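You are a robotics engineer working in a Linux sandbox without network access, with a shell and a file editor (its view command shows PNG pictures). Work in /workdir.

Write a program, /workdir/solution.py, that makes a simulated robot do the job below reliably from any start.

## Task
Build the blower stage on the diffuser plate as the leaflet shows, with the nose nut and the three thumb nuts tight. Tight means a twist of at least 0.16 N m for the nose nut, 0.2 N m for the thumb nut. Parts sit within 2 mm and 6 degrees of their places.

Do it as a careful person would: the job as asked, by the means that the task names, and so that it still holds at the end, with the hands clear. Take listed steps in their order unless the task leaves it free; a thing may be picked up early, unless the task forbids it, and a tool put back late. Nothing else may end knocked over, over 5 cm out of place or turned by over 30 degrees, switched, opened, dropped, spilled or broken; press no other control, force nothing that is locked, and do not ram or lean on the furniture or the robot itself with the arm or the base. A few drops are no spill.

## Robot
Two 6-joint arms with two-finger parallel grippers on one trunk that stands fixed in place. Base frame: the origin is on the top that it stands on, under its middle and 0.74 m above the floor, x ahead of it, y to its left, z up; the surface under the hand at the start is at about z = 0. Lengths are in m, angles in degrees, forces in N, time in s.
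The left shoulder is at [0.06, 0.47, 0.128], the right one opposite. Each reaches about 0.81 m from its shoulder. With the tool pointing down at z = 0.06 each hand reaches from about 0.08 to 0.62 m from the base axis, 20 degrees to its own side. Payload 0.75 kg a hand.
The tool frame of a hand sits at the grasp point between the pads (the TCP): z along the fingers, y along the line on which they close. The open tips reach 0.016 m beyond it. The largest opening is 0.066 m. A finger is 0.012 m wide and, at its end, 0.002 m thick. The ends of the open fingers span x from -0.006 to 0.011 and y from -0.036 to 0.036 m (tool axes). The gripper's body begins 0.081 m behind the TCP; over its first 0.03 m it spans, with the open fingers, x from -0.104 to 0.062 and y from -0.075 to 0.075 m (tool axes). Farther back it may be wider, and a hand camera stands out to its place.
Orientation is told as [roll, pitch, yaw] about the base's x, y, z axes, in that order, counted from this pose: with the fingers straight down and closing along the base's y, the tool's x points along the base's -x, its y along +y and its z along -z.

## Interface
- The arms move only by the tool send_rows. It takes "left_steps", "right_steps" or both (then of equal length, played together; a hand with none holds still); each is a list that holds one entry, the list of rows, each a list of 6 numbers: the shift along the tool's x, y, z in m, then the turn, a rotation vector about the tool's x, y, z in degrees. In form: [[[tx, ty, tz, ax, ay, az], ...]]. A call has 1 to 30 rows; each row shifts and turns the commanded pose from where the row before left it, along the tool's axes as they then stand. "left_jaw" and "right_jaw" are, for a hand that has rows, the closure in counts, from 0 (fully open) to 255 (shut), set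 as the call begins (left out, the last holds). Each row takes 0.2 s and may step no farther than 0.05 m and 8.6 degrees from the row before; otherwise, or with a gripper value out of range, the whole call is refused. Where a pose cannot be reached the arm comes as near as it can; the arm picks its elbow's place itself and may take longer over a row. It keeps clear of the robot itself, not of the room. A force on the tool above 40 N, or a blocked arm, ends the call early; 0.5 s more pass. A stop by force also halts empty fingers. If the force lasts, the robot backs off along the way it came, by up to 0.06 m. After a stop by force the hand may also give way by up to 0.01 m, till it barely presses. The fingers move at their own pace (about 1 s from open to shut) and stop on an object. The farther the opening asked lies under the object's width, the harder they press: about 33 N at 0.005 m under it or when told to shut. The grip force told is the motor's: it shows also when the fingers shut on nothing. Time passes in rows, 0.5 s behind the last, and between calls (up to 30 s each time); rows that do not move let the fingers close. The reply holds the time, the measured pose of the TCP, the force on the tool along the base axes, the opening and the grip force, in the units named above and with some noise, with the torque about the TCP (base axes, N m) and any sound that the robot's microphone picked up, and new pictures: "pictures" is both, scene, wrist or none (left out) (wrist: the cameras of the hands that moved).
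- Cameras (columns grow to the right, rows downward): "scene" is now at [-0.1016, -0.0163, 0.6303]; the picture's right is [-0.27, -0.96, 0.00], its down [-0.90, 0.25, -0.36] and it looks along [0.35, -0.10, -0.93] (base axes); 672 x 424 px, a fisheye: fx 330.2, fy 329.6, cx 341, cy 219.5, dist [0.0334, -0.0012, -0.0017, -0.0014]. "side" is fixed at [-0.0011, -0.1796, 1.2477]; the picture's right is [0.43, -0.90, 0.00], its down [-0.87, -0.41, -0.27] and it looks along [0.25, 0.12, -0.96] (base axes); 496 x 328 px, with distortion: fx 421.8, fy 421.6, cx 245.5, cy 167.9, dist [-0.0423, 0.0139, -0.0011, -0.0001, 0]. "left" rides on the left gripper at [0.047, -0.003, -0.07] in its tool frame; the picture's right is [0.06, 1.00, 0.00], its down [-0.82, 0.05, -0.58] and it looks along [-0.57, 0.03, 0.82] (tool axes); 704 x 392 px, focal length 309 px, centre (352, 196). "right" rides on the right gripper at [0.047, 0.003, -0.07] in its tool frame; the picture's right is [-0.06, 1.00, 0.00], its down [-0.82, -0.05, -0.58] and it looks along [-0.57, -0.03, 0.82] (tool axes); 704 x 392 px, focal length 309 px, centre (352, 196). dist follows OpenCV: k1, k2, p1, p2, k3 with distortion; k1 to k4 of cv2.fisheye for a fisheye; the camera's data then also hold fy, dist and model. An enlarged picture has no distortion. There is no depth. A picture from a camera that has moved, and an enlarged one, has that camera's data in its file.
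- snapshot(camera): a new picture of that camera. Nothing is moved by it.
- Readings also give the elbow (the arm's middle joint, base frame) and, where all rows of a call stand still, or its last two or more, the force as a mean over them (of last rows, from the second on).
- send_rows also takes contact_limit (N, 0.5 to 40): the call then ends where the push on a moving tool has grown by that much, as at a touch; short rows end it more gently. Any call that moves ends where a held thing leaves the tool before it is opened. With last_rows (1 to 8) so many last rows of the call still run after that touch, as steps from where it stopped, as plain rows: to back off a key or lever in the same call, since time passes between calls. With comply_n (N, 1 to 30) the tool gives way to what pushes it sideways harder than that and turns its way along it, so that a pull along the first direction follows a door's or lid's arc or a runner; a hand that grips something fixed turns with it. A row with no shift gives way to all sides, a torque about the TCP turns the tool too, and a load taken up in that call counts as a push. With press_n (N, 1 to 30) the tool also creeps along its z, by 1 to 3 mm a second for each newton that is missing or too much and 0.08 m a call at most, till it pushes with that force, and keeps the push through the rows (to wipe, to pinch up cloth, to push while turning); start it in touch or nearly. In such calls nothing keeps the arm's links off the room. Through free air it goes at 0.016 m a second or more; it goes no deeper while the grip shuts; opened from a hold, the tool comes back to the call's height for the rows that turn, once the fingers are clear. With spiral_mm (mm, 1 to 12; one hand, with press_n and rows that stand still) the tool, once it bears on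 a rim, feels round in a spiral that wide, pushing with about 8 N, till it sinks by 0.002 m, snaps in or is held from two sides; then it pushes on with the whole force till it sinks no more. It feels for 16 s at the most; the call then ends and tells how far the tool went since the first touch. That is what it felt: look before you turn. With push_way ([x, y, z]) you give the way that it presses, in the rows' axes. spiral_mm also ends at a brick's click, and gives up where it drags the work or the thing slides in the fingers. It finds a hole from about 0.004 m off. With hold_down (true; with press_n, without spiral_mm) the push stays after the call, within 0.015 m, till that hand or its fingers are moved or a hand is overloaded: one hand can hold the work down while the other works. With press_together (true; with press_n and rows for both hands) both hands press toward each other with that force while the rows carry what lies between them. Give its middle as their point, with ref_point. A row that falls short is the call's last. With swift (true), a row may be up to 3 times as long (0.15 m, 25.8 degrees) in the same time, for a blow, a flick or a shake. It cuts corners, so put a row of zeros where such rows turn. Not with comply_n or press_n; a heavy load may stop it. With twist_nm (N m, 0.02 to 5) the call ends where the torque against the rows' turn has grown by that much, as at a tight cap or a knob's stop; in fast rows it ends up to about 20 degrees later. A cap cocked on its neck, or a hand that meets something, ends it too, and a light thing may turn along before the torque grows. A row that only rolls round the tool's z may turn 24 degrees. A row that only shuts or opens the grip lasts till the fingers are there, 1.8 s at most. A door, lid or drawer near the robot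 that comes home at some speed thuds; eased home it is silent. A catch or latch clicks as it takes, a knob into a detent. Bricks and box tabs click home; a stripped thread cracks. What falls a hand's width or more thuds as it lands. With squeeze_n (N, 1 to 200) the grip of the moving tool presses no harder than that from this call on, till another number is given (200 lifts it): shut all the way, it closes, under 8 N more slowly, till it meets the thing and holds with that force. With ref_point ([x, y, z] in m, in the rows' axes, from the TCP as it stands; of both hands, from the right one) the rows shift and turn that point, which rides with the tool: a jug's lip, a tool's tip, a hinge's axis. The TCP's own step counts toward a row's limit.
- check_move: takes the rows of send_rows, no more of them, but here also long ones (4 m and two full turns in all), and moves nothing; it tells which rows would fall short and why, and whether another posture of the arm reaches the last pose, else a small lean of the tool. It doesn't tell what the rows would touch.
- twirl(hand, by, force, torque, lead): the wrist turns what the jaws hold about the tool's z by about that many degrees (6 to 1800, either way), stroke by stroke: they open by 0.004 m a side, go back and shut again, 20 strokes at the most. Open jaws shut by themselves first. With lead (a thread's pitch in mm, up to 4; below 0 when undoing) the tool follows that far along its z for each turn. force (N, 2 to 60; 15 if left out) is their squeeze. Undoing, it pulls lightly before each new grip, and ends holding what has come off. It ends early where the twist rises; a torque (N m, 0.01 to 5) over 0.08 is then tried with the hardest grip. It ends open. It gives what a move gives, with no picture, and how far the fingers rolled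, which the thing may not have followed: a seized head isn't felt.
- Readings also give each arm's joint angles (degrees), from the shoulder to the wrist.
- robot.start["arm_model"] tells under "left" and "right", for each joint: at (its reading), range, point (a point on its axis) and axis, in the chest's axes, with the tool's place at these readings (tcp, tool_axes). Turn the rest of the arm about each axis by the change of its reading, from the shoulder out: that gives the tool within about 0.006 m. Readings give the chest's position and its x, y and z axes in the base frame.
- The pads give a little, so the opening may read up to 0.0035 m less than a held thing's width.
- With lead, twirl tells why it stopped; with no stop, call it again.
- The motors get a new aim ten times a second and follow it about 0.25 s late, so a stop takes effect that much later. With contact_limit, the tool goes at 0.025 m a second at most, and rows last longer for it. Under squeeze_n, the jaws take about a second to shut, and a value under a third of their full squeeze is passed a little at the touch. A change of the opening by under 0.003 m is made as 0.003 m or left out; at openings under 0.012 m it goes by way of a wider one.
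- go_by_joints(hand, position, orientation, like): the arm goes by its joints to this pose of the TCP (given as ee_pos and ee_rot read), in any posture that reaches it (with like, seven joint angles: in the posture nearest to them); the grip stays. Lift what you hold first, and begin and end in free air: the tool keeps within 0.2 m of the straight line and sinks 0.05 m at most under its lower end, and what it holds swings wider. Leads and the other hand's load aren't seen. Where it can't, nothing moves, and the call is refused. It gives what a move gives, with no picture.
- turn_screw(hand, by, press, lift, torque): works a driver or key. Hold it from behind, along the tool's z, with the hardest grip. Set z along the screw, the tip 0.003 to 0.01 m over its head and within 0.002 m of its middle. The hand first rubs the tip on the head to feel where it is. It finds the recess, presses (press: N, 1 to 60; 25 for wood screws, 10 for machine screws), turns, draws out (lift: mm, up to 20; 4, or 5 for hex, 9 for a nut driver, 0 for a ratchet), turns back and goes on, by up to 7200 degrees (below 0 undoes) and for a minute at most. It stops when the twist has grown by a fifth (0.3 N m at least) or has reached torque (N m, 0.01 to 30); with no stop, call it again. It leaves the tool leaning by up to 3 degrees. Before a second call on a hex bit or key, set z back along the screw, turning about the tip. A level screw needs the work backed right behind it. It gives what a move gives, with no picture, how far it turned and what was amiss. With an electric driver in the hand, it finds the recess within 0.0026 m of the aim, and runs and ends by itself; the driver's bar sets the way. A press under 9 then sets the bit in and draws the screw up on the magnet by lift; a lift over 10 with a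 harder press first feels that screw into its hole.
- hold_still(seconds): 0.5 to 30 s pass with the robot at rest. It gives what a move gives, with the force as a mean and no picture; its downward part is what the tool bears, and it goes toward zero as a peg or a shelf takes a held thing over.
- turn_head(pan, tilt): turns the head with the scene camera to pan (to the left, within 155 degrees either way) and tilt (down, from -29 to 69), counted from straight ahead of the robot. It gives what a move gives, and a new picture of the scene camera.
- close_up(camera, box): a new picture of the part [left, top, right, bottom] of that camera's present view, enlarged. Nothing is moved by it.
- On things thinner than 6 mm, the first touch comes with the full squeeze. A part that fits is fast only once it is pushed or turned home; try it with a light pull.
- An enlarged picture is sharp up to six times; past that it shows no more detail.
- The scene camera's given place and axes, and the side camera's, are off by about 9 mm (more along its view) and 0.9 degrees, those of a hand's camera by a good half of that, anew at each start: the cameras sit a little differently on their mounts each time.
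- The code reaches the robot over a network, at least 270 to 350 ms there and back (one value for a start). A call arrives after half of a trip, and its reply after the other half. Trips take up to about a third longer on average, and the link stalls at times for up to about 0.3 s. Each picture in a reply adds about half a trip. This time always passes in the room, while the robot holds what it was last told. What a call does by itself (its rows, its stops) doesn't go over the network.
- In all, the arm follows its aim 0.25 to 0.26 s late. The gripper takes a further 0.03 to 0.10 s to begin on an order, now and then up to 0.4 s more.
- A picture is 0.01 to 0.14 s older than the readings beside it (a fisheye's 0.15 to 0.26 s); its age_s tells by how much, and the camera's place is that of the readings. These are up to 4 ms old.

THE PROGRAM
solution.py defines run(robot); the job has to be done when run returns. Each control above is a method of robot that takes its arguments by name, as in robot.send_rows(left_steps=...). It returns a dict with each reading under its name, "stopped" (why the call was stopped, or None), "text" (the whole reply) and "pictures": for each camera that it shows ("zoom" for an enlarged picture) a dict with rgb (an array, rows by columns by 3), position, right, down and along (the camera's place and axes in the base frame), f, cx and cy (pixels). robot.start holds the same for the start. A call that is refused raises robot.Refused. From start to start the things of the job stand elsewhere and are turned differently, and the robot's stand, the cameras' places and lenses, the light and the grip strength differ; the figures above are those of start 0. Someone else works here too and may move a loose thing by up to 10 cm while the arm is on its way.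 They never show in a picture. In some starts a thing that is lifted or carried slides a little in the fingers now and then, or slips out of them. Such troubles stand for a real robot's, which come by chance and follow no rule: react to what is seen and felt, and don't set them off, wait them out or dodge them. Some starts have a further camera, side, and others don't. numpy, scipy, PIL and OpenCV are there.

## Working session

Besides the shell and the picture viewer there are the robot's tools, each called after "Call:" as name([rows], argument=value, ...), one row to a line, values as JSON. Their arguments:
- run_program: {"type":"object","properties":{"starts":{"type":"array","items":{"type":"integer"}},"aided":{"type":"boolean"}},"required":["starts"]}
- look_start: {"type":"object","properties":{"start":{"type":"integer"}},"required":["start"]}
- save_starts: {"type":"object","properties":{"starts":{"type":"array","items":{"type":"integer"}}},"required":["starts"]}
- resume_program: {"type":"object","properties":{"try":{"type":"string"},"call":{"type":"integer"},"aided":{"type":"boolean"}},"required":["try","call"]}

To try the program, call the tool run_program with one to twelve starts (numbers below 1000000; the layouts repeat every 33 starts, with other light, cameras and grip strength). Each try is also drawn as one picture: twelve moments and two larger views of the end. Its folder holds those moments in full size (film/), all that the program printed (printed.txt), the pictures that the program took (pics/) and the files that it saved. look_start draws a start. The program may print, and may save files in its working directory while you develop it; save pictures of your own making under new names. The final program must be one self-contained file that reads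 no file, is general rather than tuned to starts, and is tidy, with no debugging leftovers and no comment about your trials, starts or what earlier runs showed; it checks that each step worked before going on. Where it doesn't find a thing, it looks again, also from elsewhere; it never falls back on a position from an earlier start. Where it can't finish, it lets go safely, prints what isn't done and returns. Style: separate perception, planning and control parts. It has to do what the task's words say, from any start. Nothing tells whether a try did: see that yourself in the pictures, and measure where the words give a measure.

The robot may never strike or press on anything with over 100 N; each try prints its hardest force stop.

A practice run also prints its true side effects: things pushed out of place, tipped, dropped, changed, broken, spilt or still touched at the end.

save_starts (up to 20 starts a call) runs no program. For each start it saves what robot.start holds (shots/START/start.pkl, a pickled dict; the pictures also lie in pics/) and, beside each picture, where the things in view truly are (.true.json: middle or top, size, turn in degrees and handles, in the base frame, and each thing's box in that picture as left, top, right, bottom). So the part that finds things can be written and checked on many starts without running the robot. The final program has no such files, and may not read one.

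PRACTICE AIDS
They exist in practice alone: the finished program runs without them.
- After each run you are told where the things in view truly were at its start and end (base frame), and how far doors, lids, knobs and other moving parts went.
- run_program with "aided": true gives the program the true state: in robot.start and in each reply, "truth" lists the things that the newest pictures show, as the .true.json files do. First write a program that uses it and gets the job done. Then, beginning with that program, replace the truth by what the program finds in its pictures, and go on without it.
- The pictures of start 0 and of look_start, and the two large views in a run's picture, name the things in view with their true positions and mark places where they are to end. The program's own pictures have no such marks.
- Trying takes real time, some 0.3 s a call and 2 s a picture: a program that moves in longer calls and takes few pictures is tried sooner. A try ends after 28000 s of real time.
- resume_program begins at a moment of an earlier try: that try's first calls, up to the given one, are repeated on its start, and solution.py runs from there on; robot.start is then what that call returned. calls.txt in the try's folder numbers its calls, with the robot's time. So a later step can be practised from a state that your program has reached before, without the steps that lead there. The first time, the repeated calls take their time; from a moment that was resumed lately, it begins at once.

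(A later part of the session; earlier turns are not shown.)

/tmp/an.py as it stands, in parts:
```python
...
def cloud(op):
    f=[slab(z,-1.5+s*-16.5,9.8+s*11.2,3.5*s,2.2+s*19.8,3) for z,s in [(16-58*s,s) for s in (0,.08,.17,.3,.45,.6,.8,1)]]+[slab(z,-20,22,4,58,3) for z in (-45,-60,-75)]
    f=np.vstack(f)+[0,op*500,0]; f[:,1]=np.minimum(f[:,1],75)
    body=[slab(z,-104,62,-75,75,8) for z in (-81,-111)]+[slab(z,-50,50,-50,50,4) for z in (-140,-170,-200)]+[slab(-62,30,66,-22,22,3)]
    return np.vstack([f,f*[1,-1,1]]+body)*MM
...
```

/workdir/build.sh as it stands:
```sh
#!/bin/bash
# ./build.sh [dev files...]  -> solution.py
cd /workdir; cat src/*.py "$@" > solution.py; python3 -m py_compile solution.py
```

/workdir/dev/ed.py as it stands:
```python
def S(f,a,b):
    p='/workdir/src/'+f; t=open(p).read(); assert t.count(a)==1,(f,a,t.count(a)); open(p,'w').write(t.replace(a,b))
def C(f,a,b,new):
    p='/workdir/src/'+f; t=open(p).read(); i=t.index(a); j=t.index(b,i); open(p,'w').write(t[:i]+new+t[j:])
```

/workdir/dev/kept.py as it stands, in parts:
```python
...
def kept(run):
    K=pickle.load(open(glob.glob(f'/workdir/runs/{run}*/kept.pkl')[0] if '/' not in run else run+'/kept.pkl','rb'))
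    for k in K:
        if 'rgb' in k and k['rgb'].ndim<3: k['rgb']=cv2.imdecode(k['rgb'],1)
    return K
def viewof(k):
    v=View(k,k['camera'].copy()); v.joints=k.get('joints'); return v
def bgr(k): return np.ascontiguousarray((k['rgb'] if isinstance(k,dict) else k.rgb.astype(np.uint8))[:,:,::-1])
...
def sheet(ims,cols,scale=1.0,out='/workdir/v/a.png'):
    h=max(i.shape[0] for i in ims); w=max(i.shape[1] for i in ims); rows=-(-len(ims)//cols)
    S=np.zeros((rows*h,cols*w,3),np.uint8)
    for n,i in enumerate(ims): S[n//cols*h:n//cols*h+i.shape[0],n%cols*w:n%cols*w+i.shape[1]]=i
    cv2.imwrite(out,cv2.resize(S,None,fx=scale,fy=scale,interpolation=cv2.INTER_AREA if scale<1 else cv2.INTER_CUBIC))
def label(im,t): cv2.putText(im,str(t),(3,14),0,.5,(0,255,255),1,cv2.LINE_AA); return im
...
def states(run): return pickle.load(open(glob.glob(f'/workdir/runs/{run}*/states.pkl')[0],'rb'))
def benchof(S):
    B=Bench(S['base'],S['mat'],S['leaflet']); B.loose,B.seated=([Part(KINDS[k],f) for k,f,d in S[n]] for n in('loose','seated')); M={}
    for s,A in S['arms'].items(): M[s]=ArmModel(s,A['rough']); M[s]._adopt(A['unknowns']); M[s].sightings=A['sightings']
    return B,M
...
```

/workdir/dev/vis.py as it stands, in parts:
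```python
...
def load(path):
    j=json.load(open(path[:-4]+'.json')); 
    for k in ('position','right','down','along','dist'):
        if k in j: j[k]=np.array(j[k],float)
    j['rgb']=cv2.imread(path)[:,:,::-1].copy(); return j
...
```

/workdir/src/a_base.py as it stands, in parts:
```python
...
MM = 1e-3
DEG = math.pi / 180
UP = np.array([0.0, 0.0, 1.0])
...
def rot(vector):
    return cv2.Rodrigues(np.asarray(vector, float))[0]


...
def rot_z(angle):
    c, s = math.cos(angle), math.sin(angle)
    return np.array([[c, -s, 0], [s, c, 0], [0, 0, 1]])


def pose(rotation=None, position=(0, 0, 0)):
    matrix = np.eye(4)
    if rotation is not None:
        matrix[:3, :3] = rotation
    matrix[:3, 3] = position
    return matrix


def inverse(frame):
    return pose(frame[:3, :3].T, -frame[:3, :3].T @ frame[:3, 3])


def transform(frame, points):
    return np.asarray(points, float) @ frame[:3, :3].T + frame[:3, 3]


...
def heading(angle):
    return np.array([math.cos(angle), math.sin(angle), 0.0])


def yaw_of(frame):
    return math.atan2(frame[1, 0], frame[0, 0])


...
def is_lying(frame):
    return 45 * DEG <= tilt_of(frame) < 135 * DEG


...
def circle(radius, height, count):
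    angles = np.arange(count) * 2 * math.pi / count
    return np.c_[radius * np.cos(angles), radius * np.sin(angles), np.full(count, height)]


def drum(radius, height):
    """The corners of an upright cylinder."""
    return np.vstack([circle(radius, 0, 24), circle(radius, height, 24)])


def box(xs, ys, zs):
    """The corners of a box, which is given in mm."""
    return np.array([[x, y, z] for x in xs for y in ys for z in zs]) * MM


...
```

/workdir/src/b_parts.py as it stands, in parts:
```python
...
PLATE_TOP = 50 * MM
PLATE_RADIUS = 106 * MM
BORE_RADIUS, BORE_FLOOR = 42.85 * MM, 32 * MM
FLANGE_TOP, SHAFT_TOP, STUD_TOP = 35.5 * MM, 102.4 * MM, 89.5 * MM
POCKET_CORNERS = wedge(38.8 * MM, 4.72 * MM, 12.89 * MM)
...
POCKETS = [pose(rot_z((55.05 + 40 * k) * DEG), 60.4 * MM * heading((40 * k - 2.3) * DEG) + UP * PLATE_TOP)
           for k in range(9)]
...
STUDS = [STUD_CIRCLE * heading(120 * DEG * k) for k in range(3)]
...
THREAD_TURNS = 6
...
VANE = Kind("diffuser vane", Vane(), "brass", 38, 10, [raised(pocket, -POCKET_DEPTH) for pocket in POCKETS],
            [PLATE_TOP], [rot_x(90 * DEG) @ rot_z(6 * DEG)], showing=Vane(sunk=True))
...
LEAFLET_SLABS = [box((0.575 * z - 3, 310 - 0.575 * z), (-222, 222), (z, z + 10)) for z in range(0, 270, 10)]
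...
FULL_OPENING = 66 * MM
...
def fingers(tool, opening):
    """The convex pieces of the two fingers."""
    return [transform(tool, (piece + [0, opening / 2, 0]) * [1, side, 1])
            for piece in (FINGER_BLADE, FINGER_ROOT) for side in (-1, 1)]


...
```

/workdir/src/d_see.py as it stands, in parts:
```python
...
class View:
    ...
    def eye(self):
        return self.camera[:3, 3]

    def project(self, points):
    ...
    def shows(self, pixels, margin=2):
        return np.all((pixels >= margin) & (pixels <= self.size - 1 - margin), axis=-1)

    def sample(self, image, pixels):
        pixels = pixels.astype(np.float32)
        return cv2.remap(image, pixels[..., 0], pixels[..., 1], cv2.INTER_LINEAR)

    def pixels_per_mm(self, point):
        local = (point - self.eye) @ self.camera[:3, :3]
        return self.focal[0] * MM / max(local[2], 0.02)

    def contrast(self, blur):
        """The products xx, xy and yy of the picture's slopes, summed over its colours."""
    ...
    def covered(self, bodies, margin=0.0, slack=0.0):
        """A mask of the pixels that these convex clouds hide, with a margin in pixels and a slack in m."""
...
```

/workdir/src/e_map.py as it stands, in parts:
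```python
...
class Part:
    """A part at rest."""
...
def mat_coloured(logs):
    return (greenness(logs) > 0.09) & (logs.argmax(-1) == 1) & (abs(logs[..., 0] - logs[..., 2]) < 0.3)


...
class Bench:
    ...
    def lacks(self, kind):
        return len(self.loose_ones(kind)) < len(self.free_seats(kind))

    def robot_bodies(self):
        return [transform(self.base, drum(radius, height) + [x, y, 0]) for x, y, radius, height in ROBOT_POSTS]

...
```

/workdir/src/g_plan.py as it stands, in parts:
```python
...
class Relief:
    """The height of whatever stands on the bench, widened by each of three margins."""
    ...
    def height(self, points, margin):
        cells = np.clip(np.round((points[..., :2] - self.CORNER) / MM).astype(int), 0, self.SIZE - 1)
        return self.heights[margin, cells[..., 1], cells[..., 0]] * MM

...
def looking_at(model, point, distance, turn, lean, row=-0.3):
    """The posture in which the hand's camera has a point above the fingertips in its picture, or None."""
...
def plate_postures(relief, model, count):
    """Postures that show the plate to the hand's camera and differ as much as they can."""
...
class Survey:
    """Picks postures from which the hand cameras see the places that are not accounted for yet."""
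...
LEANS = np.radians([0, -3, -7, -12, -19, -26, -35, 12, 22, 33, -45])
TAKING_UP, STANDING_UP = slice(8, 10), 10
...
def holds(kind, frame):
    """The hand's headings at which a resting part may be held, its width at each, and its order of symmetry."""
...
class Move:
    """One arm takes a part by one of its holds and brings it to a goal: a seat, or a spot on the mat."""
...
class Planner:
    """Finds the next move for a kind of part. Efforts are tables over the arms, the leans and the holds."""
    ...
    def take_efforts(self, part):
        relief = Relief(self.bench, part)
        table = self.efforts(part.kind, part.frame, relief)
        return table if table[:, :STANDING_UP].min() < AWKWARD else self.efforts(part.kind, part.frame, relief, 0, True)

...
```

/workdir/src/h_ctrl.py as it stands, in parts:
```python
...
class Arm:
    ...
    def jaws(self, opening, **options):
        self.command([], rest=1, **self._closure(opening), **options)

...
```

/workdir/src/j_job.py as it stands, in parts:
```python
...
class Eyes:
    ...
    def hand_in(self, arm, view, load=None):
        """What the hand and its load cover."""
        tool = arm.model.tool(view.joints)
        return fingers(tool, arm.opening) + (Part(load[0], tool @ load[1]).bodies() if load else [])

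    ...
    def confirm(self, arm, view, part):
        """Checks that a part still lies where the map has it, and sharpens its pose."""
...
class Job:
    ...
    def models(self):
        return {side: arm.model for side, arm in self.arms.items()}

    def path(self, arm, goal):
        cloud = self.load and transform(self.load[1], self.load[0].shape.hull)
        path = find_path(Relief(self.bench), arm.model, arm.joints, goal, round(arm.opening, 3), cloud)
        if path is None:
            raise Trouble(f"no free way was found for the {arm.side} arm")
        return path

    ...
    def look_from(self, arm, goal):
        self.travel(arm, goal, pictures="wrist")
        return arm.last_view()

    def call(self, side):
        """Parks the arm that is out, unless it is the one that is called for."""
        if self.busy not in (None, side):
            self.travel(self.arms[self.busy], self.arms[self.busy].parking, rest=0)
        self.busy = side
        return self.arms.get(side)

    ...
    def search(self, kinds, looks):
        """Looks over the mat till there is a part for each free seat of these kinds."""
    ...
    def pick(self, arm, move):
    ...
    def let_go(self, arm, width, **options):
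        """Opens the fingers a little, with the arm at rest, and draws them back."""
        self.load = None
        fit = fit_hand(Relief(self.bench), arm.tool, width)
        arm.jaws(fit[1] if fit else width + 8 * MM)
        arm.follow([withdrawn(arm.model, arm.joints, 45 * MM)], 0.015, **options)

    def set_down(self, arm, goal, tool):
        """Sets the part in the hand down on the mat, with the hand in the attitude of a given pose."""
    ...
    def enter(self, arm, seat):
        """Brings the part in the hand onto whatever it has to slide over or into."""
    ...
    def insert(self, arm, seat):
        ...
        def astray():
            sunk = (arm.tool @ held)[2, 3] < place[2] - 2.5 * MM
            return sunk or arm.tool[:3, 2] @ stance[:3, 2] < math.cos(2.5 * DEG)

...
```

View /workdir/runs/038_start58/film.png

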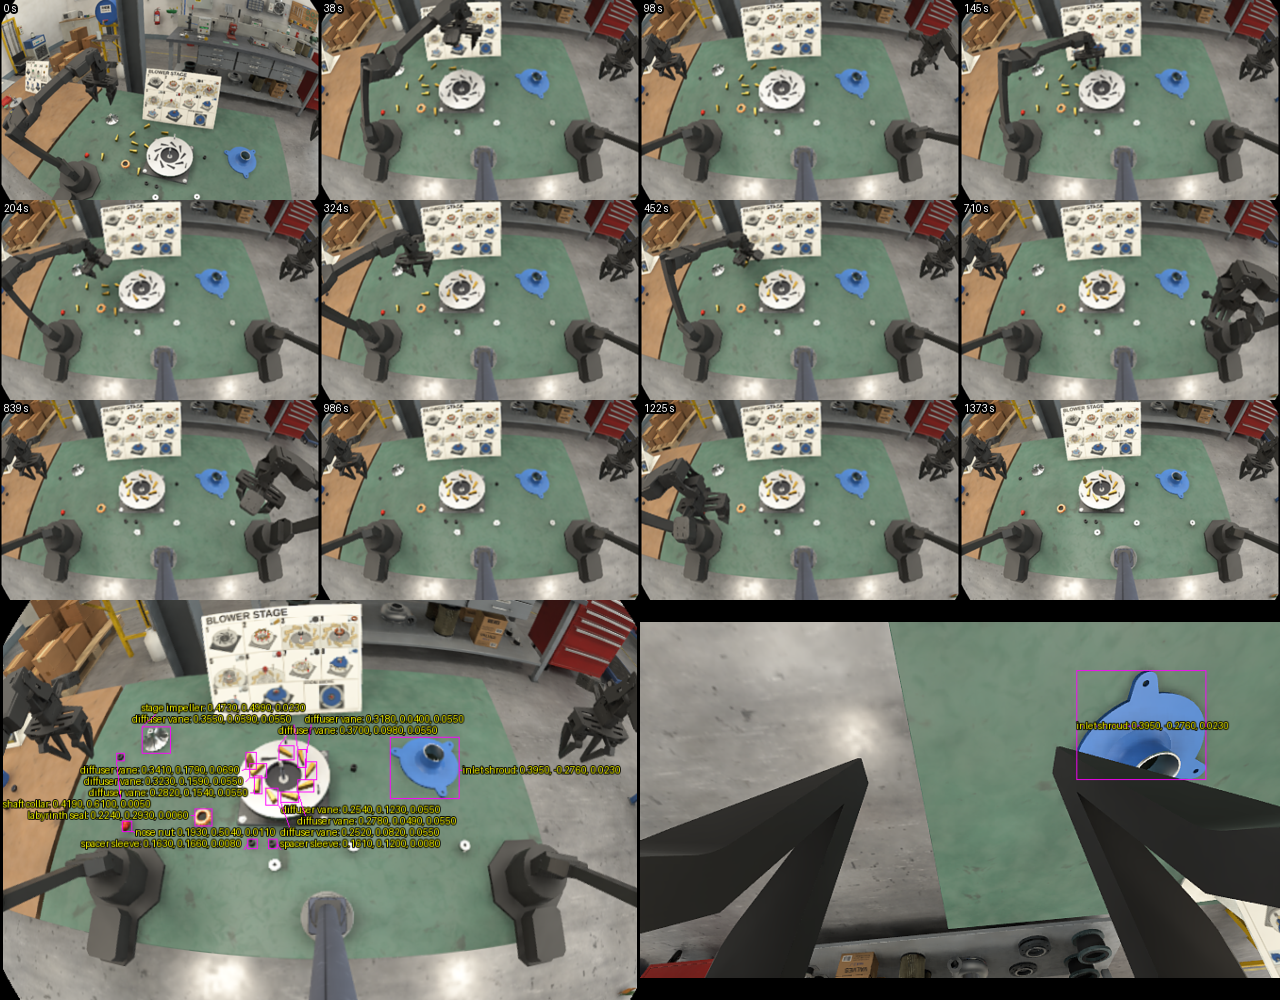

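```bash
cd /workdir && sed -n 207,250p runs/038_start59/lines.txt | cut -c1-200; cat dev/tr.py; python3 dev/tr.py 038_start59 right 553 560; cat dev/kept.py
```

```text
  1147 #613   held 0.35 [-1.9  1.4  1.2  1.2  1.8  0.2] v 120
  1147 #613   NOT IN [-0.9  0.  -4.2  1.1  0.9  0.5]
  1149 #615   held 0.42 [ 3.2 -2.   1.2 -1.1 -2.5 -0.1] v 121
  1165 #630   sink [-0.5  0.1  1.1] -> [  0.8  -0.3 -12.6   0.2  -1.8   0.5] aim -5.5
  1167 #632   sink [  0.7  -0.6 -21.1] -> [  0.8  -0.5 -21.4  -0.3  -0.2   0.3] aim -26.5
  1172 #634   seated 0.47 [ 0.5 -0.1  0.2  0.1  0.2  0.1] v 122
  1172 #634 MOVE 22 thumb nut right lean 0 spin 0 w 26 from [ -36. -210.] to [-47. -81.  72.] cost 0.0
  1178 #636   confirm [0.7, 0.7] [-0.7  0.   0.   0.   0.   0. ] v 123
  1187 #643   picked 24.6 4.2 elbow 119
  1196 #645   sight False False False
  1196 #646   held 0.86 [ 0.4 -0.3 -0.1  0.  -0.3 -0.1] v 125
  1203 #651   sink [-0.1  0.2  6.6] -> [ 0.   0.2 -4.4  0.5  0.6 -0. ] aim -5.5
  1204 #652   sink [ 0.   0.2 -4.4] -> [ -0.4   0.1 -11.7   0.9  -0.   -0. ] aim -15.5
r 1208 #653 z80.9 y-0.1 tilt1.1 el89 op24.6 24.9N 154:0.07:1.0['stops so far: 1']
   1211 #656   fast True [95.3, 95.3, 95.4, 95.3]
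 r 1222 #660 z83.2 y-0.5 tilt1.2 el89 op24.6 24.7N 155:0.06:0.9['stops so far: 1']
 r 1236 #666 z82.9 y-0.4 tilt1.1 el89 op24.6 24.9N 154:0.02:0.7['stops so far: 1']
 r 1247 #670 z77.5 y-0.3 tilt2.2 el88 op25.0 25.1N 154:0.03:1.8['stops so far: 1']
 r 1260 #675 z78.6 y-0.5 tilt0.3 el90 op24.6 25.3N 155:-0.00:0.9['stops so far: 1']
 r 1272 #679 z76.4 y-0.6 tilt0.4 el91 op24.6 25.0N 154:0.04:1.1['stops so far: 1']
 r 1278 #682 z77.3 y0.1 tilt0.1 el91 op24.6 25.7N -139:0.09:2.4['stops so far: 1'] -134:0.07:2.4['stops so far: 1'] -128:0.03:2.4['stops so far: 1'] -123:0.05:2.4['stops so far: 1'] -118:0.09:2.4['sto
r 1320 #713 z77.3 y0.3 tilt0.3 el90 op25.0 24.9N -150:0.13:2.3['stops so far: 1'] -145:0.20:2.3['stops so far: 1'] -140:0.19:2.3['stops so far: 1'] -135:0.24:2.1['stops so far: 1'] -130:0.22:2.6['stop
  1335 #725   seated 0.66 [-0.   0.2  0.1  0.   0.  -0. ] v 126
  1335 #725 MOVE 23 thumb nut right lean 0 spin 30 w 26 from [-138. -155.] to [-168.   83.    0.] cost 4.0
  1344 #727   confirm [0.64, 0.64] [-0.6 -0.   0.3  0.   0.   0. ] v 127
  1354 #735   picked 24.6 4.4 elbow 119
  1361 #738   sink [-120.3  166.5  -43.8] -> [-120.5  165.1  -51.7 -127.5  126.9   -0.1] aim -54.0
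  1365 #740 MOVE 24 thumb nut left lean 0 spin 150 w 26 from [-168.   83.] to [-47.  81.  72.] cost 0.0
  1380 #744   confirm [0.65, 0.65] [0.1 0.4 0.2 0.  0.  0. ] v 128
  1388 #750   picked 25.0 4.4 elbow 106
  1398 #752   sight False False False
  1398 #753   held 0.82 [-0.4  0.3 -0.1 -0.  -0.2 -0. ] v 130
  1405 #759   sink [-0.4 -0.4  5.8] -> [-0.6 -0.  -5.7 -0.1 -0.1  0.3] aim -5.5
  1407 #760   sink [-0.6 -0.  -5.7] -> [ -0.8  -0.3 -11.4  -0.    0.6   0.2] aim -15.5
r 1411 #761 z81.4 y-0.4 tilt1.0 el90 op25.0 25.0N 154:0.05:1.8['stops so far: 1']
   1414 #764   fast True [97.8, 97.9, 98.1, 98.0]
 r 1426 #769 z82.6 y-0.3 tilt1.2 el90 op24.6 25.5N 154:0.06:1.9['stops so far: 1']
 r 1438 #775 z81.2 y-0.4 tilt1.5 el90 op24.6 25.2N 154:0.09:1.6['stops so far: 1']
 r 1446 #777 z80.8 y-0.5 tilt1.3 el90 op24.6 24.9N 154:0.06:1.3['stops so far: 1']
 r 1457 #781 z78.9 y-0.4 tilt1.8 el90 op24.6 24.8N 154:0.08:2.1['stops so far: 1']
 r 1466 #784 z80.7 y-0.5 tilt1.8 el89 op25.0 25.4N 154:0.06:1.5['stops so far: 1']
 r 1473 #787 z76.3 y-0.7 tilt2.4 el89 op25.0 24.7N -139:0.04:1.6['stops so far: 1'] -124:0.03:1.4['stops so far: 1'] -108:0.05:1.1['stops so far: 1'] -93:0.05:1.0['stops so far: 1'] -77:0.01:1.0['stop
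 r 1503 #808 z75.3 y-0.6 tilt2.5 el89 op24.6 25.0N -149:0.16:1.4['stops so far: 1'] -144:0.17:1.3['stops so far: 1'] -139:0.17:1.1['stops so far: 1'] -134:0.22:0.3['stops so far: 1'] -130:0.23:-0.2['s
r 1518 #820 z77.8 y-0.7 tilt0.6 el92 op24.6 25.2N -149:0.15:1.1['stops so far: 1'] -144:0.22:1.0['stops so far: 1'] -140:0.24:1.0['stops so far: 1'] -134:0.14:1.0['stops so far: 1'] -129:0.12:0.7['sto
exec(open('/workdir/dev/kept.py').read())
run,h,a,b=sys.argv[1],sys.argv[2],int(sys.argv[3]),int(sys.argv[4])
np.set_printoptions(precision=2)
S=states(run); M=benchof([s for t,s in S if s['call']<=a][-1])[1][h]
for i,c,n,qa,q,r in replay(run,h):
    if a<=i<=b: print(i,c,n,q/DEG,(qa-q)/DEG,(M.tool(q)[:3,3]/MM).round(1),r[h+'_wrist_force'],r['stopped'] or '')
553 1048.1 2 [ 16.    -3.53 126.81  -0.39  56.24  65.42] [ 0.07 -2.04 -0.79 -0.05  0.09  0.21] [  32.8 -390.4   66.7] [1.1, 1.3, -7.7] 
554 1055.0 30 [ 54.59  31.83  56.86  -2.41  88.37 -20.75] [ 4.56  0.17 -1.14  2.64  0.27  0.06] [ 58.5 -53.3 160. ] [9.3, -22.8, -0.7] 
555 1056.7 6 [ 54.92  35.93  49.68  -2.89  90.85 -27.64] [ 7.53 -1.74  0.47  3.15 -0.45  0.34] [ 67.  -38.8 160.8] [-0.9, -2.1, -3.9] stopped in row 5 (right hand): the arm was blocked; the commanded pose is now the measured one
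558 1060.3 1 [ 54.87  35.93  49.74  -2.8   90.83 -27.7 ] [ 0.03 -1.46 -0.41 -0.09 -0.06  0.03] [ 67.1 -39.  160.4] [-2.8, -3.3, -4.9] 
559 1061.5 2 [ 54.86  37.46  42.86  -2.86  96.48 -28.08] [ 0.04 -0.72 -0.91 -0.05  0.15 -0.08] [ 67.9 -38.4 182.2] [-9.2, -12.0, -8.2] 
560 1066.0 17 [ 26.8   14.17 105.43   0.14  58.01  -2.87] [-0.01 -0.42  0.46  0.05 -0.77  0.11] [ 107.6 -289.6   56.7] [0.6, 0.7, -0.3] 
import sys,glob,pickle
for f in sorted(glob.glob('/workdir/src/*.py')): exec(compile(open(f).read(),f,'exec'))
sys.path.insert(0,'/workdir'); from mont import montage
np.set_printoptions(precision=3, suppress=True, linewidth=200)
def kept(run):
    K=pickle.load(open(glob.glob(f'/workdir/runs/{run}*/kept.pkl')[0] if '/' not in run else run+'/kept.pkl','rb'))
    for k in K:
        if 'rgb' in k and k['rgb'].ndim<3: k['rgb']=cv2.imdecode(k['rgb'],1)
    return K
def viewof(k):
    v=View(k,k['camera'].copy()); v.joints=k.get('joints'); return v
def bgr(k): return np.ascontiguousarray((k['rgb'] if isinstance(k,dict) else k.rgb.astype(np.uint8))[:,:,::-1])
def dots(im,uv,col=(0,0,255),r=1.0):
    for u in np.asarray(uv).reshape(-1,2):
        if abs(u).max()<5000: cv2.circle(im,(int(u[0]*16),int(u[1]*16)),int(16*r),col,-1,cv2.LINE_AA,4)
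    return im
def sheet(ims,cols,scale=1.0,out='/workdir/v/a.png'):
    h=max(i.shape[0] for i in ims); w=max(i.shape[1] for i in ims); rows=-(-len(ims)//cols)
    S=np.zeros((rows*h,cols*w,3),np.uint8)
    for n,i in enumerate(ims): S[n//cols*h:n//cols*h+i.shape[0],n%cols*w:n%cols*w+i.shape[1]]=i
    cv2.imwrite(out,cv2.resize(S,None,fx=scale,fy=scale,interpolation=cv2.INTER_AREA if scale<1 else cv2.INTER_CUBIC))
def label(im,t): cv2.putText(im,str(t),(3,14),0,.5,(0,255,255),1,cv2.LINE_AA); return im
def overlay(v,kind,T,im=None,hidden=None,col=(0,0,255)):
    im=bgr(v) if im is None else im
    P,W=free_edges(v,kind.shape,T,hidden); return dots(im,v.project(transform(T,P)),col,.8)
KN={k.name:k for k in KINDS}
def runlog(run): return pickle.load(open(glob.glob(f'/workdir/runs/{run}*/log.pkl')[0],'rb'))
def told(r,h): return pose(Rotation.from_euler('xyz',r[h+'_ee_rot'],degrees=True).as_matrix()@FINGERS_DOWN,np.array(r[h+'_ee_pos'])-[0.06,.47 if h=='left' else -.47,.128])
def replay(run,h):
    aim=None; out=[]
    for i,(n,k,r) in enumerate(runlog(run)):
        if n=='go_by_joints' and k['hand']==h: aim=told({h+'_ee_pos':k['position'],h+'_ee_rot':k['orientation']},h)
        if n=='send_rows' and h+'_steps' in k:
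            for row in k[h+'_steps'][0]: aim=nudged(aim,np.r_[row[:3],np.radians(row[3:])])
            out.append((i,r['clock'],len(k[h+'_steps'][0]),backward(aim),backward(told(r,h)),r))
    return out
def survey(run):
    """views with final calibration"""
    K=kept(run); M={}
    for k in K:
        if k['tag']=='model':
            m=ArmModel(k['side'],k['rough']); m._adopt(k['unknowns']); M[k['side']]=m; B=Bench(k['base'],find_mat(viewof(K[0])),k['leaflet'])
    B.base=pose(rot_z(math.atan2(*(M['left'].base-M['right'].base)[:2,3]*[-1,1])),(M['left'].base+M['right'].base)[:3,3]*[.5,.5,0])@pose(None,[-.06,0,0])
    V=[]
    for k in K:
        if k['tag'] in('plate','survey'):
            v=viewof(k); v.camera=M[k['side']].camera(k['joints']); v.tool=M[k['side']].tool(k['joints']); v.k=k; v.model=M[k['side']]; V.append(v)
    return B,M,V
def states(run): return pickle.load(open(glob.glob(f'/workdir/runs/{run}*/states.pkl')[0],'rb'))
def benchof(S):
    B=Bench(S['base'],S['mat'],S['leaflet']); B.loose,B.seated=([Part(KINDS[k],f) for k,f,d in S[n]] for n in('loose','seated')); M={}
    for s,A in S['arms'].items(): M[s]=ArmModel(s,A['rough']); M[s]._adopt(A['unknowns']); M[s].sightings=A['sightings']
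    return B,M
def show(K,idx,cols=3,scale=.75):
    ims=[]
    for i in idx:
        v=viewof(K[i]); im=bgr(v)
        for tag,k,f,sh in K[i].get('fits',[])[-1:]: overlay(v,KINDS[k],f,im)
        ims.append(label(im,f"{i} {[(t,KINDS[k].name[-6:],round(sh,2)) for t,k,f,sh in K[i].get('fits',[])]}"))
    sheet(ims,cols,scale)
```

```bash
cd /workdir && for r in 031 032 036; do python3 dev/slips.py $r | grep "^0" | cut -c1-170; done; python3 - <<'EOF'
exec(open('/workdir/dev/kept.py').read())
K=kept('038_start58')
best=[]
for i,k in enumerate(K):
    if i<58: continue
    v=viewof(k); p=np.array([.031,.079,.069]); u=v.project(p)
    if v.shows(u,30): best.append((v.pixels_per_mm(p),i))
best.sort(reverse=True); print(best[:12])
ims=[]
for s,i in best[:8]:
    v=viewof(K[i]); u=v.project(np.array([.031,.079,.069])).astype(int); im=cv2.copyMakeBorder(bgr(v),200,200,200,200,0)
    ims.append(label(cv2.resize(im[u[1]+200-110:u[1]+200+110,u[0]+200-150:u[0]+200+150],None,fx=1.3,fy=1.3),i))
sheet(ims,4)
EOF
```

```text
032_start33 diffuser vane row 4 of 26 from [-190.  -94.   31.] at [-190.  -95.   81.] | id brass 4.4 [-188. -101.] ('diffuser vane', 0) v 84
032_start33 diffuser vane row 5 of 30 from [-186.  -99.   32.] at [-184.  -97.  120.] | id brass 4.0 [-178.  -83.] ('diffuser vane', 90) v 87
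032_start38 labyrinth seal row 4 of 19 from [ 65. 189.  30.] at [ 67. 187. 133.] | id orange 4.3 [ 47. 183.] ('labyrinth seal', 0) v 105
032_start40 diffuser vane row 4 of 19 from [-126.  392.   35.] at [-123.  380.   76.] | id brass 4.3 [-104.  356.] ('diffuser vane', 90) v 74
036_start46 diffuser vane row 4 of 17 from [ 70. 275.  34.] at [ 70. 255.  93.] | id brass 4.2 [ 56. 243.] None v 40
036_start46 diffuser vane row 1 of 20 from [-166.  -58.   34.] at [-166.  -58.   40.] | id brass 4.1 [-151.  -49.] ('diffuser vane', 90) v 56
036_start46 diffuser vane row 5 of 30 from [ -5. 161.  34.] at [ -5. 158. 122.] | id brass 4.0 [ 15. 192.] ('diffuser vane', 90) v 97
036_start46 inlet shroud row 6 of 26 from [ 160. -405.   48.] at [ 161. -404.  168.] | id blue 0.8 [ 151. -398.] ('inlet shroud', 0) v 143
036_start47 diffuser vane row 21 of 30 from [ 92. 393.  33.] at [ 90. 258. 121.] | id brass 5.1 [118. 202.] ('diffuser vane', 0) v 54
036_start48 thumb nut row 11 of 16 from [-191. -128.   30.] at [-77. -81. 119.] | MOVE 24 thumb nut right lean 0 spin 90 w 26 from [  83. -149
036_start49 impeller row 2 of 2 from [111. 327.  38.] at [112. 327.  63.] | id grey 3.4 [115. 328.] ('impeller', 0) v 86
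036_start54 nose nut row 15 of 16 from [-0. -2. 97.] at [ 19.   7. 100.] | MOVE 22 spacer sleeve right lean 0 spin 0 w 16 from [-144.  
036_start55 diffuser vane row 2 of 2 from [149. -25.   7.] at [150. -26.  34.] | id brass 5.0 [151. -27.] ('diffuser vane', 0) v 73
[(np.float64(2.585971631538221), 76), (np.float64(2.319725117748357), 78), (np.float64(2.1518269355351385), 81), (np.float64(1.8705210554783138), 83), (np.float64(1.3215430496554625), 147), (np.float64(1.1877501306953664), 62), (np.float64(1.1793022574586514), 102), (np.float64(1.1556180344549727), 97), (np.float64(1.119562833657295), 150), (np.float64(1.1101194148245803), 58), (np.float64(1.109499481929277), 153), (np.float64(1.1021899735172511), 111)]
```

View /workdir/v/a.png

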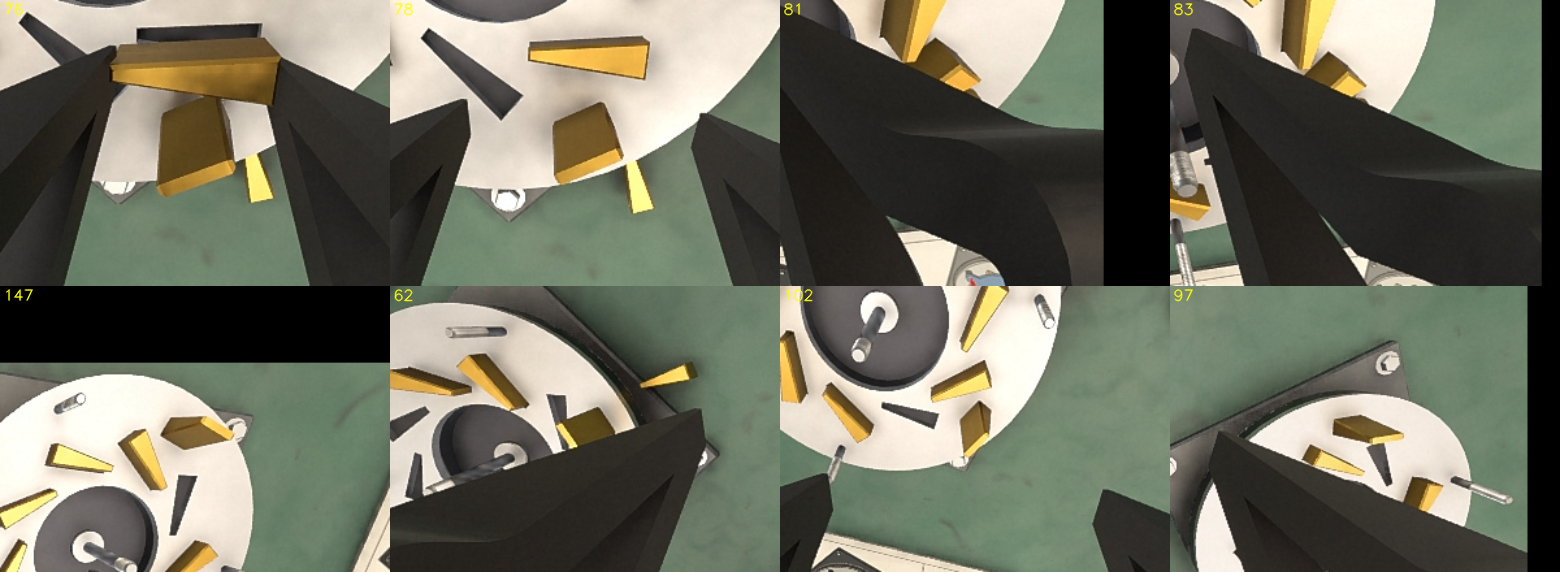

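```bash
cd /workdir && python3 - <<'EOF'
import sys; sys.path.insert(0,'dev')
from ed import *
S('j_job.py', "cloud = self.load and transform(self.load[1], self.load[0].shape.hull)", "cloud = self.load and np.vstack(Part(*self.load).bodies())")
S('a_base.py', "from scipy.ndimage import gaussian_filter1d\n", "from scipy.ndimage import gaussian_filter1d, label\n")
S('b_parts.py', '''class Kind:
    """A kind of part.
''', '''class Lump:
    """The rough shape of a part that has come to rest in no known way."""

    def __init__(self, cloud):
        self.hull = cloud[ConvexHull(cloud, qhull_options="QJ").vertices]
        self.tiers = self.pieces = [self.hull]
        self.radius, self.height = np.linalg.norm(cloud[:, :2], axis=1).max(), cloud[:, 2].max()


class Kind:
    """A kind of part.
''')
S('b_parts.py', '''        self.travel = THREAD_TURNS * thread[0] if thread else 0.0
''', '''        self.travel, self.rough = THREAD_TURNS * thread[0] if thread else 0.0, isinstance(shape, Lump)
''')
S('b_parts.py', '''PLATE_BODIES = ([box((-105, 105), (-105, 105), (0, 18)), drum(BORE_RADIUS, BORE_FLOOR), drum(4 * MM, SHAFT_TOP)]
                + [drum(3 * MM, STUD_TOP) + stud for stud in STUDS]
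''', '''PINS = [drum(4 * MM, SHAFT_TOP)] + [drum(3 * MM, STUD_TOP) + stud for stud in STUDS]
PLATE_BODIES = ([box((-105, 105), (-105, 105), (0, 18)), drum(BORE_RADIUS, BORE_FLOOR), *PINS]
''')
S('d_see.py', '''    def pixels_per_mm(self, point):
''', '''    def falls_in(self, mask, points):
        """Which of these points show within a mask."""
        pixels = np.clip(np.round(self.project(points)) + 1, 0, self.size + 1).astype(int)
        return np.pad(mask, 1)[pixels[..., 1], pixels[..., 0]] > 0

    def pixels_per_mm(self, point):
''')
S('g_plan.py', '''    def admits(self, tool, opening, margin):
''', '''    def in_sight(self, points, eye, margin):
        """Which of these points can be seen from an eye."""
        steps = points[:, None] + (eye - points)[:, None] * np.geomspace(0.01, 0.6, 24)[:, None]
        return (steps[..., 2] > self.height(steps, margin)).all(1)

    def admits(self, tool, opening, margin):
''')
S('g_plan.py', '''        good &= view.sample(view.covered(fingers(tool, FULL_OPENING), 20), pixels[None])[0] == 0
        steps = self.places[good, None] + rays[good, None] * np.linspace(0.02, 0.6, 16)[:, None]
        good[good] = (steps[..., 2] > self.relief.height(steps, Relief.WIDE)).all(1)
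''', '''        good &= view.sample(view.covered(fingers(tool, FULL_OPENING), 20), pixels[None])[0] == 0
        good[good] = self.relief.in_sight(self.places[good], view.eye, Relief.WIDE)
''')
S('g_plan.py', '''def plate_postures(relief, model, count):
    """Postures that show the plate to the hand's camera and differ as much as they can."""
    choices = [looking_at(model, UP * PLATE_TOP, distance, turn * DEG, lean * DEG, row)
''', '''def postures_round(relief, model, point, count):
    """Postures that show a point to the hand's camera and differ as much as they can."""
    choices = [looking_at(model, point, distance, turn * DEG, lean * DEG, row)
''')
S('j_job.py', "plate_postures(Relief(self.bench), self.call(side).model, 12)", "postures_round(Relief(self.bench), self.call(side).model, UP * PLATE_TOP, 12)")
EOF
cat > src/f_stray.py <<'EOF'


# ======================================================================================
# Perception: a part that has fallen, and may rest in any way and on anything.
# ======================================================================================

def family_of(kind):
    return kind.colour if kind.colour in ("grey", "blue") else "warm"


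def coloured_like(view, kind):
    """A mask of the pixels whose colour a part of some kind might have. The plate's bright top is not among them."""
    rgb = cv2.GaussianBlur(view.rgb, (0, 0), 0.7)
    logs = np.log(rgb + 6)
    mat, warmth = mat_coloured(logs), logs[..., 0] - logs[..., 2]
    warmth -= np.median(warmth[mat]) if mat.any() else 0
    bright = (rgb.min(2) > 150) & (view.contrast(1)[..., [0, 2]].sum(2) < 30)
    masks = {"warm": warmth > 0.3, "blue": warmth < -0.36, "grey": (abs(warmth) < 0.36) & ~mat & ~bright}
    return cv2.morphologyEx(masks[family_of(kind)].astype(np.uint8), cv2.MORPH_CLOSE, np.ones((3, 3))) > 0


def expected_like(view, bench, kind):
    """A mask of the pixels in which known things have the colour of a kind of part."""
    bodies = [body for part in bench.seated + bench.loose if family_of(part.kind) == family_of(kind)
              for body in part.bodies()] + [transform(bench.leaflet, slab) for slab in LEAFLET_SLABS]
    mask = 1 - view.covered([bench.mat])
    if family_of(kind) == "grey":
        top = circle(PLATE_RADIUS - 3 * MM, PLATE_TOP, 48)
        mask |= view.covered(PLATE_BODIES + bench.robot_bodies(), 1, 4 * MM) & (1 - view.covered([top]))
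        bodies += PINS + [circle(BORE_RADIUS, PLATE_TOP, 24)] + [transform(pocket, POCKET_CORNERS) for pocket in POCKETS]
    return (mask | view.covered(bodies, 1, 1.5 * MM)) > 0


def carve(bench, relief, kind, place, looks):
    """The cloud of points that a stray part near a place may fill, or None. A look is a view and the hand in it."""
    cells = place * [1, 1, 0] + np.moveaxis(np.mgrid[-110:110:1.5, -110:110:1.5, 1:125:1.5], 0, -1) * MM
    votes, unlike = np.zeros(cells.shape[:3], int), []
    for view, hand in looks:
        like, free = coloured_like(view, kind), view.covered(hand, 3, 1.5 * MM) == 0
        votes += view.falls_in(like & free & ~expected_like(view, bench, kind), cells)
        unlike.append(free & ~like)
    solid = (votes >= 2) & (cells[..., 2] > relief.height(cells, Relief.TIGHT))
    for (view, _), mask in zip(looks, unlike):
        points = cells[solid]
        empty = view.falls_in(mask, points)
        empty[empty] = relief.in_sight(points[empty], view.eye, Relief.TIGHT)
        solid[solid] = ~empty
    labels = label(solid)[0]
    weights = np.bincount(labels[solid], votes[solid], 2)
    return cells[labels == weights.argmax()] if weights.max() > 600 else None


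def lump_of(kind, cloud):
    """A part for a cloud of points, to be held just under its widest level. A vane is to be set down aslant."""
    levels, counts = np.unique(cloud[:, 2], return_counts=True)
    widest = levels[counts.argmax()]
    middle, size, turn = cv2.minAreaRect(np.float32(cloud[cloud[:, 2] == widest, :2] / MM))
    frame = pose(rot_z(turn * DEG), [*np.multiply(middle, MM), levels[0] - MM])
    shape, tips = Lump(transform(inverse(frame), cloud)), max((widest - levels[0]) / MM - 5, 1.5)
    slants = [rot(heading(way * DEG) * 42 * DEG) for way in range(0, 360, 30)] if kind is VANE else ()
    rough = Kind(kind.name, shape, kind.colour, min(size), tips, [], [], slants)
    rough.attitudes = rough.attitudes[kind is VANE:]
    return Part(rough, frame)
EOF
sed -i 's/def label(im,t)/def tagim(im,t)/; s/ims.append(label(/ims.append(tagim(/' dev/kept.py
cat > /tmp/t1.py <<'EOF'
exec(open('/workdir/dev/kept.py').read())
import time
K=kept('038_start58'); S=states('038_start58')
print([(i,t,s['call']) for i,(t,s) in enumerate(S)])
for st,idx in ((10,range(58,70)),(-1,[97,102,111,147,150,153])):
    B,M=benchof(S[st][1]); place=np.array([.014,.066,.1])
    looks=[]
    for i in idx:
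        v=viewof(K[i])
        if v.shows(v.project(np.array([.03,.079,.06])),20): looks.append((v,fingers(K[i]['tool'],K[i]['opening']))); print(i,end=' ')
    t=time.time(); c=carve(B,Relief(B),VANE,place,looks); print(time.time()-t, None if c is None else (len(c),c.min(0)/MM,c.max(0)/MM))
    if c is not None:
        p=lump_of(VANE,c); print(p.frame[:3,3]/MM,yaw_of(p.frame)/DEG,p.kind.width/MM,p.kind.tips/MM,p.kind.shape.height/MM)
EOF
python3 /tmp/t1.py
```

```text
[(0, 'search', 20), (1, 'diffuser vane', 46), (2, 'diffuser vane', 65), (3, 'diffuser vane', 84), (4, 'search', 86), (5, 'diffuser vane', 86), (6, 'diffuser vane', 107), (7, 'diffuser vane', 127), (8, 'diffuser vane', 147), (9, 'search', 161), (10, 'diffuser vane', 180), (11, 'diffuser vane', 215), (12, 'diffuser vane', 234), (13, 'diffuser vane', 247), (14, 'search', 265), (15, 'search', 342)]
58 59 62 66 1.3100500106811523 (2496, array([19.5, 52. , 50.5]), array([ 36.,  97., 100.]))
[23.534 74.836 49.5  ] 68.19859313964844 9.47046184539795 2.5 50.5
97 102 111 147 150 153 1.5821573734283447 (2234, array([16.5, 71.5, 50.5]), array([43.5, 86.5, 94. ]))
[31.875 78.625 49.5  ] 71.56504821777344 10.909858703613281 1.5 44.5
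```

```bash
cd /workdir && python3 - <<'EOF'
import sys; sys.path.insert(0,'dev')
from ed import *
S('j_job.py', "cloud = self.load and np.vstack(Part(*self.load).bodies())", "cloud = self.load and transform(self.load[1], np.vstack(self.load[0].shape.tiers))")
S('g_plan.py', '''    if is_lying(frame):
        return [(spin * DEG, kind.width) for spin in (0, 180)], 1
''', '''    if kind.rough:
        return [(spin, 2 * abs(kind.shape.hull @ heading(spin + 90 * DEG)).max())
                for spin in np.radians(range(0, 360, 18))], 1
    if is_lying(frame):
        return [(spin * DEG, kind.width) for spin in (0, 180)], 1
''')
S('g_plan.py', '''    def unloading(self, side, kind, held):
''', '''    def retrieval(self, part):
        """The cheapest way to take hold of a lump, best square across it: a move without a goal, or None."""
        choices = holds(part.kind, part.frame)[0]
        costs = self.take_efforts(part)[:, :STANDING_UP] + [10 * abs(math.sin(2 * spin)) + width / (10 * MM)
                                                            for spin, width in choices]
        side, lean, hold = np.unravel_index(costs.argmin(), costs.shape)
        move = Move(costs.min(), list(self.models)[side], part, choices[hold], LEANS[lean], part.frame * 0, None)
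        return move if move.cost < 500 else None

    def unloading(self, side, kind, held):
''')
S('g_plan.py', "        self.seats = goal[2, 3] > 0.02\n", "        self.seats = goal is not None and goal[2, 3] > 0.02\n")
S('g_plan.py', "LEANS[lean], part.frame * 0, None)", "LEANS[lean], None, None)")
S('j_job.py', '''        survey, hint, self.hint = None, self.hint, None
''', '''        survey = None
''')
S('j_job.py', "Survey(self.bench, self.models, hint, 7 * self.searches)", "Survey(self.bench, self.models, self.hint, 7 * self.searches)")
S('j_job.py', '''    # ---- Moving parts
''', '''    def find_stray(self, kind):
        """Looks from many sides at the place where a part went astray. Gives the lump that it makes, or None."""
        relief, looks = Relief(self.bench), []
        place = self.hint * [1, 1, 0] + UP * min(relief.height(self.hint, Relief.WIDE), PLATE_TOP)
        for side in sorted(self.arms, key=lambda side: side != self.busy):
            for joints in postures_round(relief, self.models[side], place, 5):
                arm = self.call(side)
                arm.open_wide()
                view = self.look_from(arm, joints)
                looks.append((view, self.eyes.hand_in(arm, view)))
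        cloud = carve(self.bench, relief, kind, place, looks)
        return None if cloud is None else lump_of(kind, cloud)

    # ---- Moving parts
''')
S('j_job.py', '''            if arm.opening < FULL_OPENING - 3 * MM:
                arm.jaws(FULL_OPENING)
''', '''            arm.open_wide()
''')
S('h_ctrl.py', '''    def roll(self, opening''', '''    def open_wide(self):
        if self.opening < FULL_OPENING - 3 * MM:
            self.jaws(FULL_OPENING)

    def roll(self, opening''')
S('j_job.py', '''        self.eyes.confirm(arm, self.look_from(arm, approach), part)
''', '''        view = self.look_from(arm, approach)
        if not kind.rough:
            self.eyes.confirm(arm, view, part)
''')
S('j_job.py', '''        if not -5 * MM < arm.opening - move.width < 2.5 * MM:
''', '''        if not (2.5 * MM if kind.rough else move.width - 5 * MM) < arm.opening < move.width + 2.5 * MM:
''')
S('j_job.py', '''        self.let_go(arm, arm.opening + 2 * MM, rest=0)
        self.bench.enter(part)
''', '''        self.let_go(arm, arm.opening + 2 * MM, rest=0)
        if kind.rough:
            self.hint = part.middle
        else:
            self.bench.enter(part)

    def unload(self, arm):
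        """Sets the part in the hand down wherever that is easiest."""
        goal, tool = Planner(self.bench, self.models, self.shunned).unloading(arm.side, *self.load)
        self.shunned.append((arm.side, tool, 20.0))
        self.set_down(arm, goal, tool)
        self.shunned.pop()

    def retrieve(self, lump):
        """Brings a lump onto the mat."""
        self.hint = lump.middle
        self.bench.loose.append(lump)
        try:
            if move := Planner(self.bench, self.models, self.shunned).retrieval(lump):
                self.pick(self.call(move.side), move)
        finally:
            self.bench.loose = [part for part in self.bench.loose if part is not lump]
        if self.load:
            self.unload(self.arms[self.busy])
''')
S('j_job.py', '''            goal, tool = Planner(self.bench, self.models, self.shunned).unloading(arm.side, *self.load)
            self.shunned.append((arm.side, tool, 20.0))
            self.set_down(arm, goal, tool)
            self.shunned.pop()
        elif''', '''            self.unload(arm)
        elif''')
S('j_job.py', '''    def next_move(self, kind):
        """Plans a move, after a look round if a part has gone astray. The search is widened before it is given up."""
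        if self.hint is not None:
            self.search([kind], 12)
''', '''    def track_down(self, kind):
        """Looks for a part near the place where it went astray: on the mat, and then on whatever else is there."""
        for _ in range(4):
            self.search([kind], 8)
            if not self.bench.lacks(kind) or not (lump := self.find_stray(kind)):
                break
            self.retrieve(lump)
        self.hint = None

    def next_move(self, kind):
        """Plans a move, after a look round if a part has gone astray. The search is widened before it is given up."""
        if self.hint is not None:
            self.track_down(kind)
''')
EOF
./build.sh && python3 dev/lint.py; cat dev/m_b.py
```

```text
stored, never read set()
unknown attrs ['CELL', 'CORNER', 'FLOOR', 'MARGINS', 'OFFSETS', 'ROOMY', 'Refused', 'SHARP', 'SIZE', 'SPREAD', 'STAGE', 'TIGHT', 'WIDE', 'as_euler', 'as_matrix', 'as_rotvec', 'cached_property', 'check_move', 'equations', 'from_euler', 'from_matrix', 'go_by_joints', 'hold_still', 'lru_cache', 'send_rows', 'start', 'turn_head', 'vertices', 'x']
lines 2389 long [1106]
MAXTR = 5
def main(j):
    j.get_bearings(); j.search(KINDS, 40)
    for kind in KINDS[1:]: j.fit_all(kind)
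    j.call(None)
```

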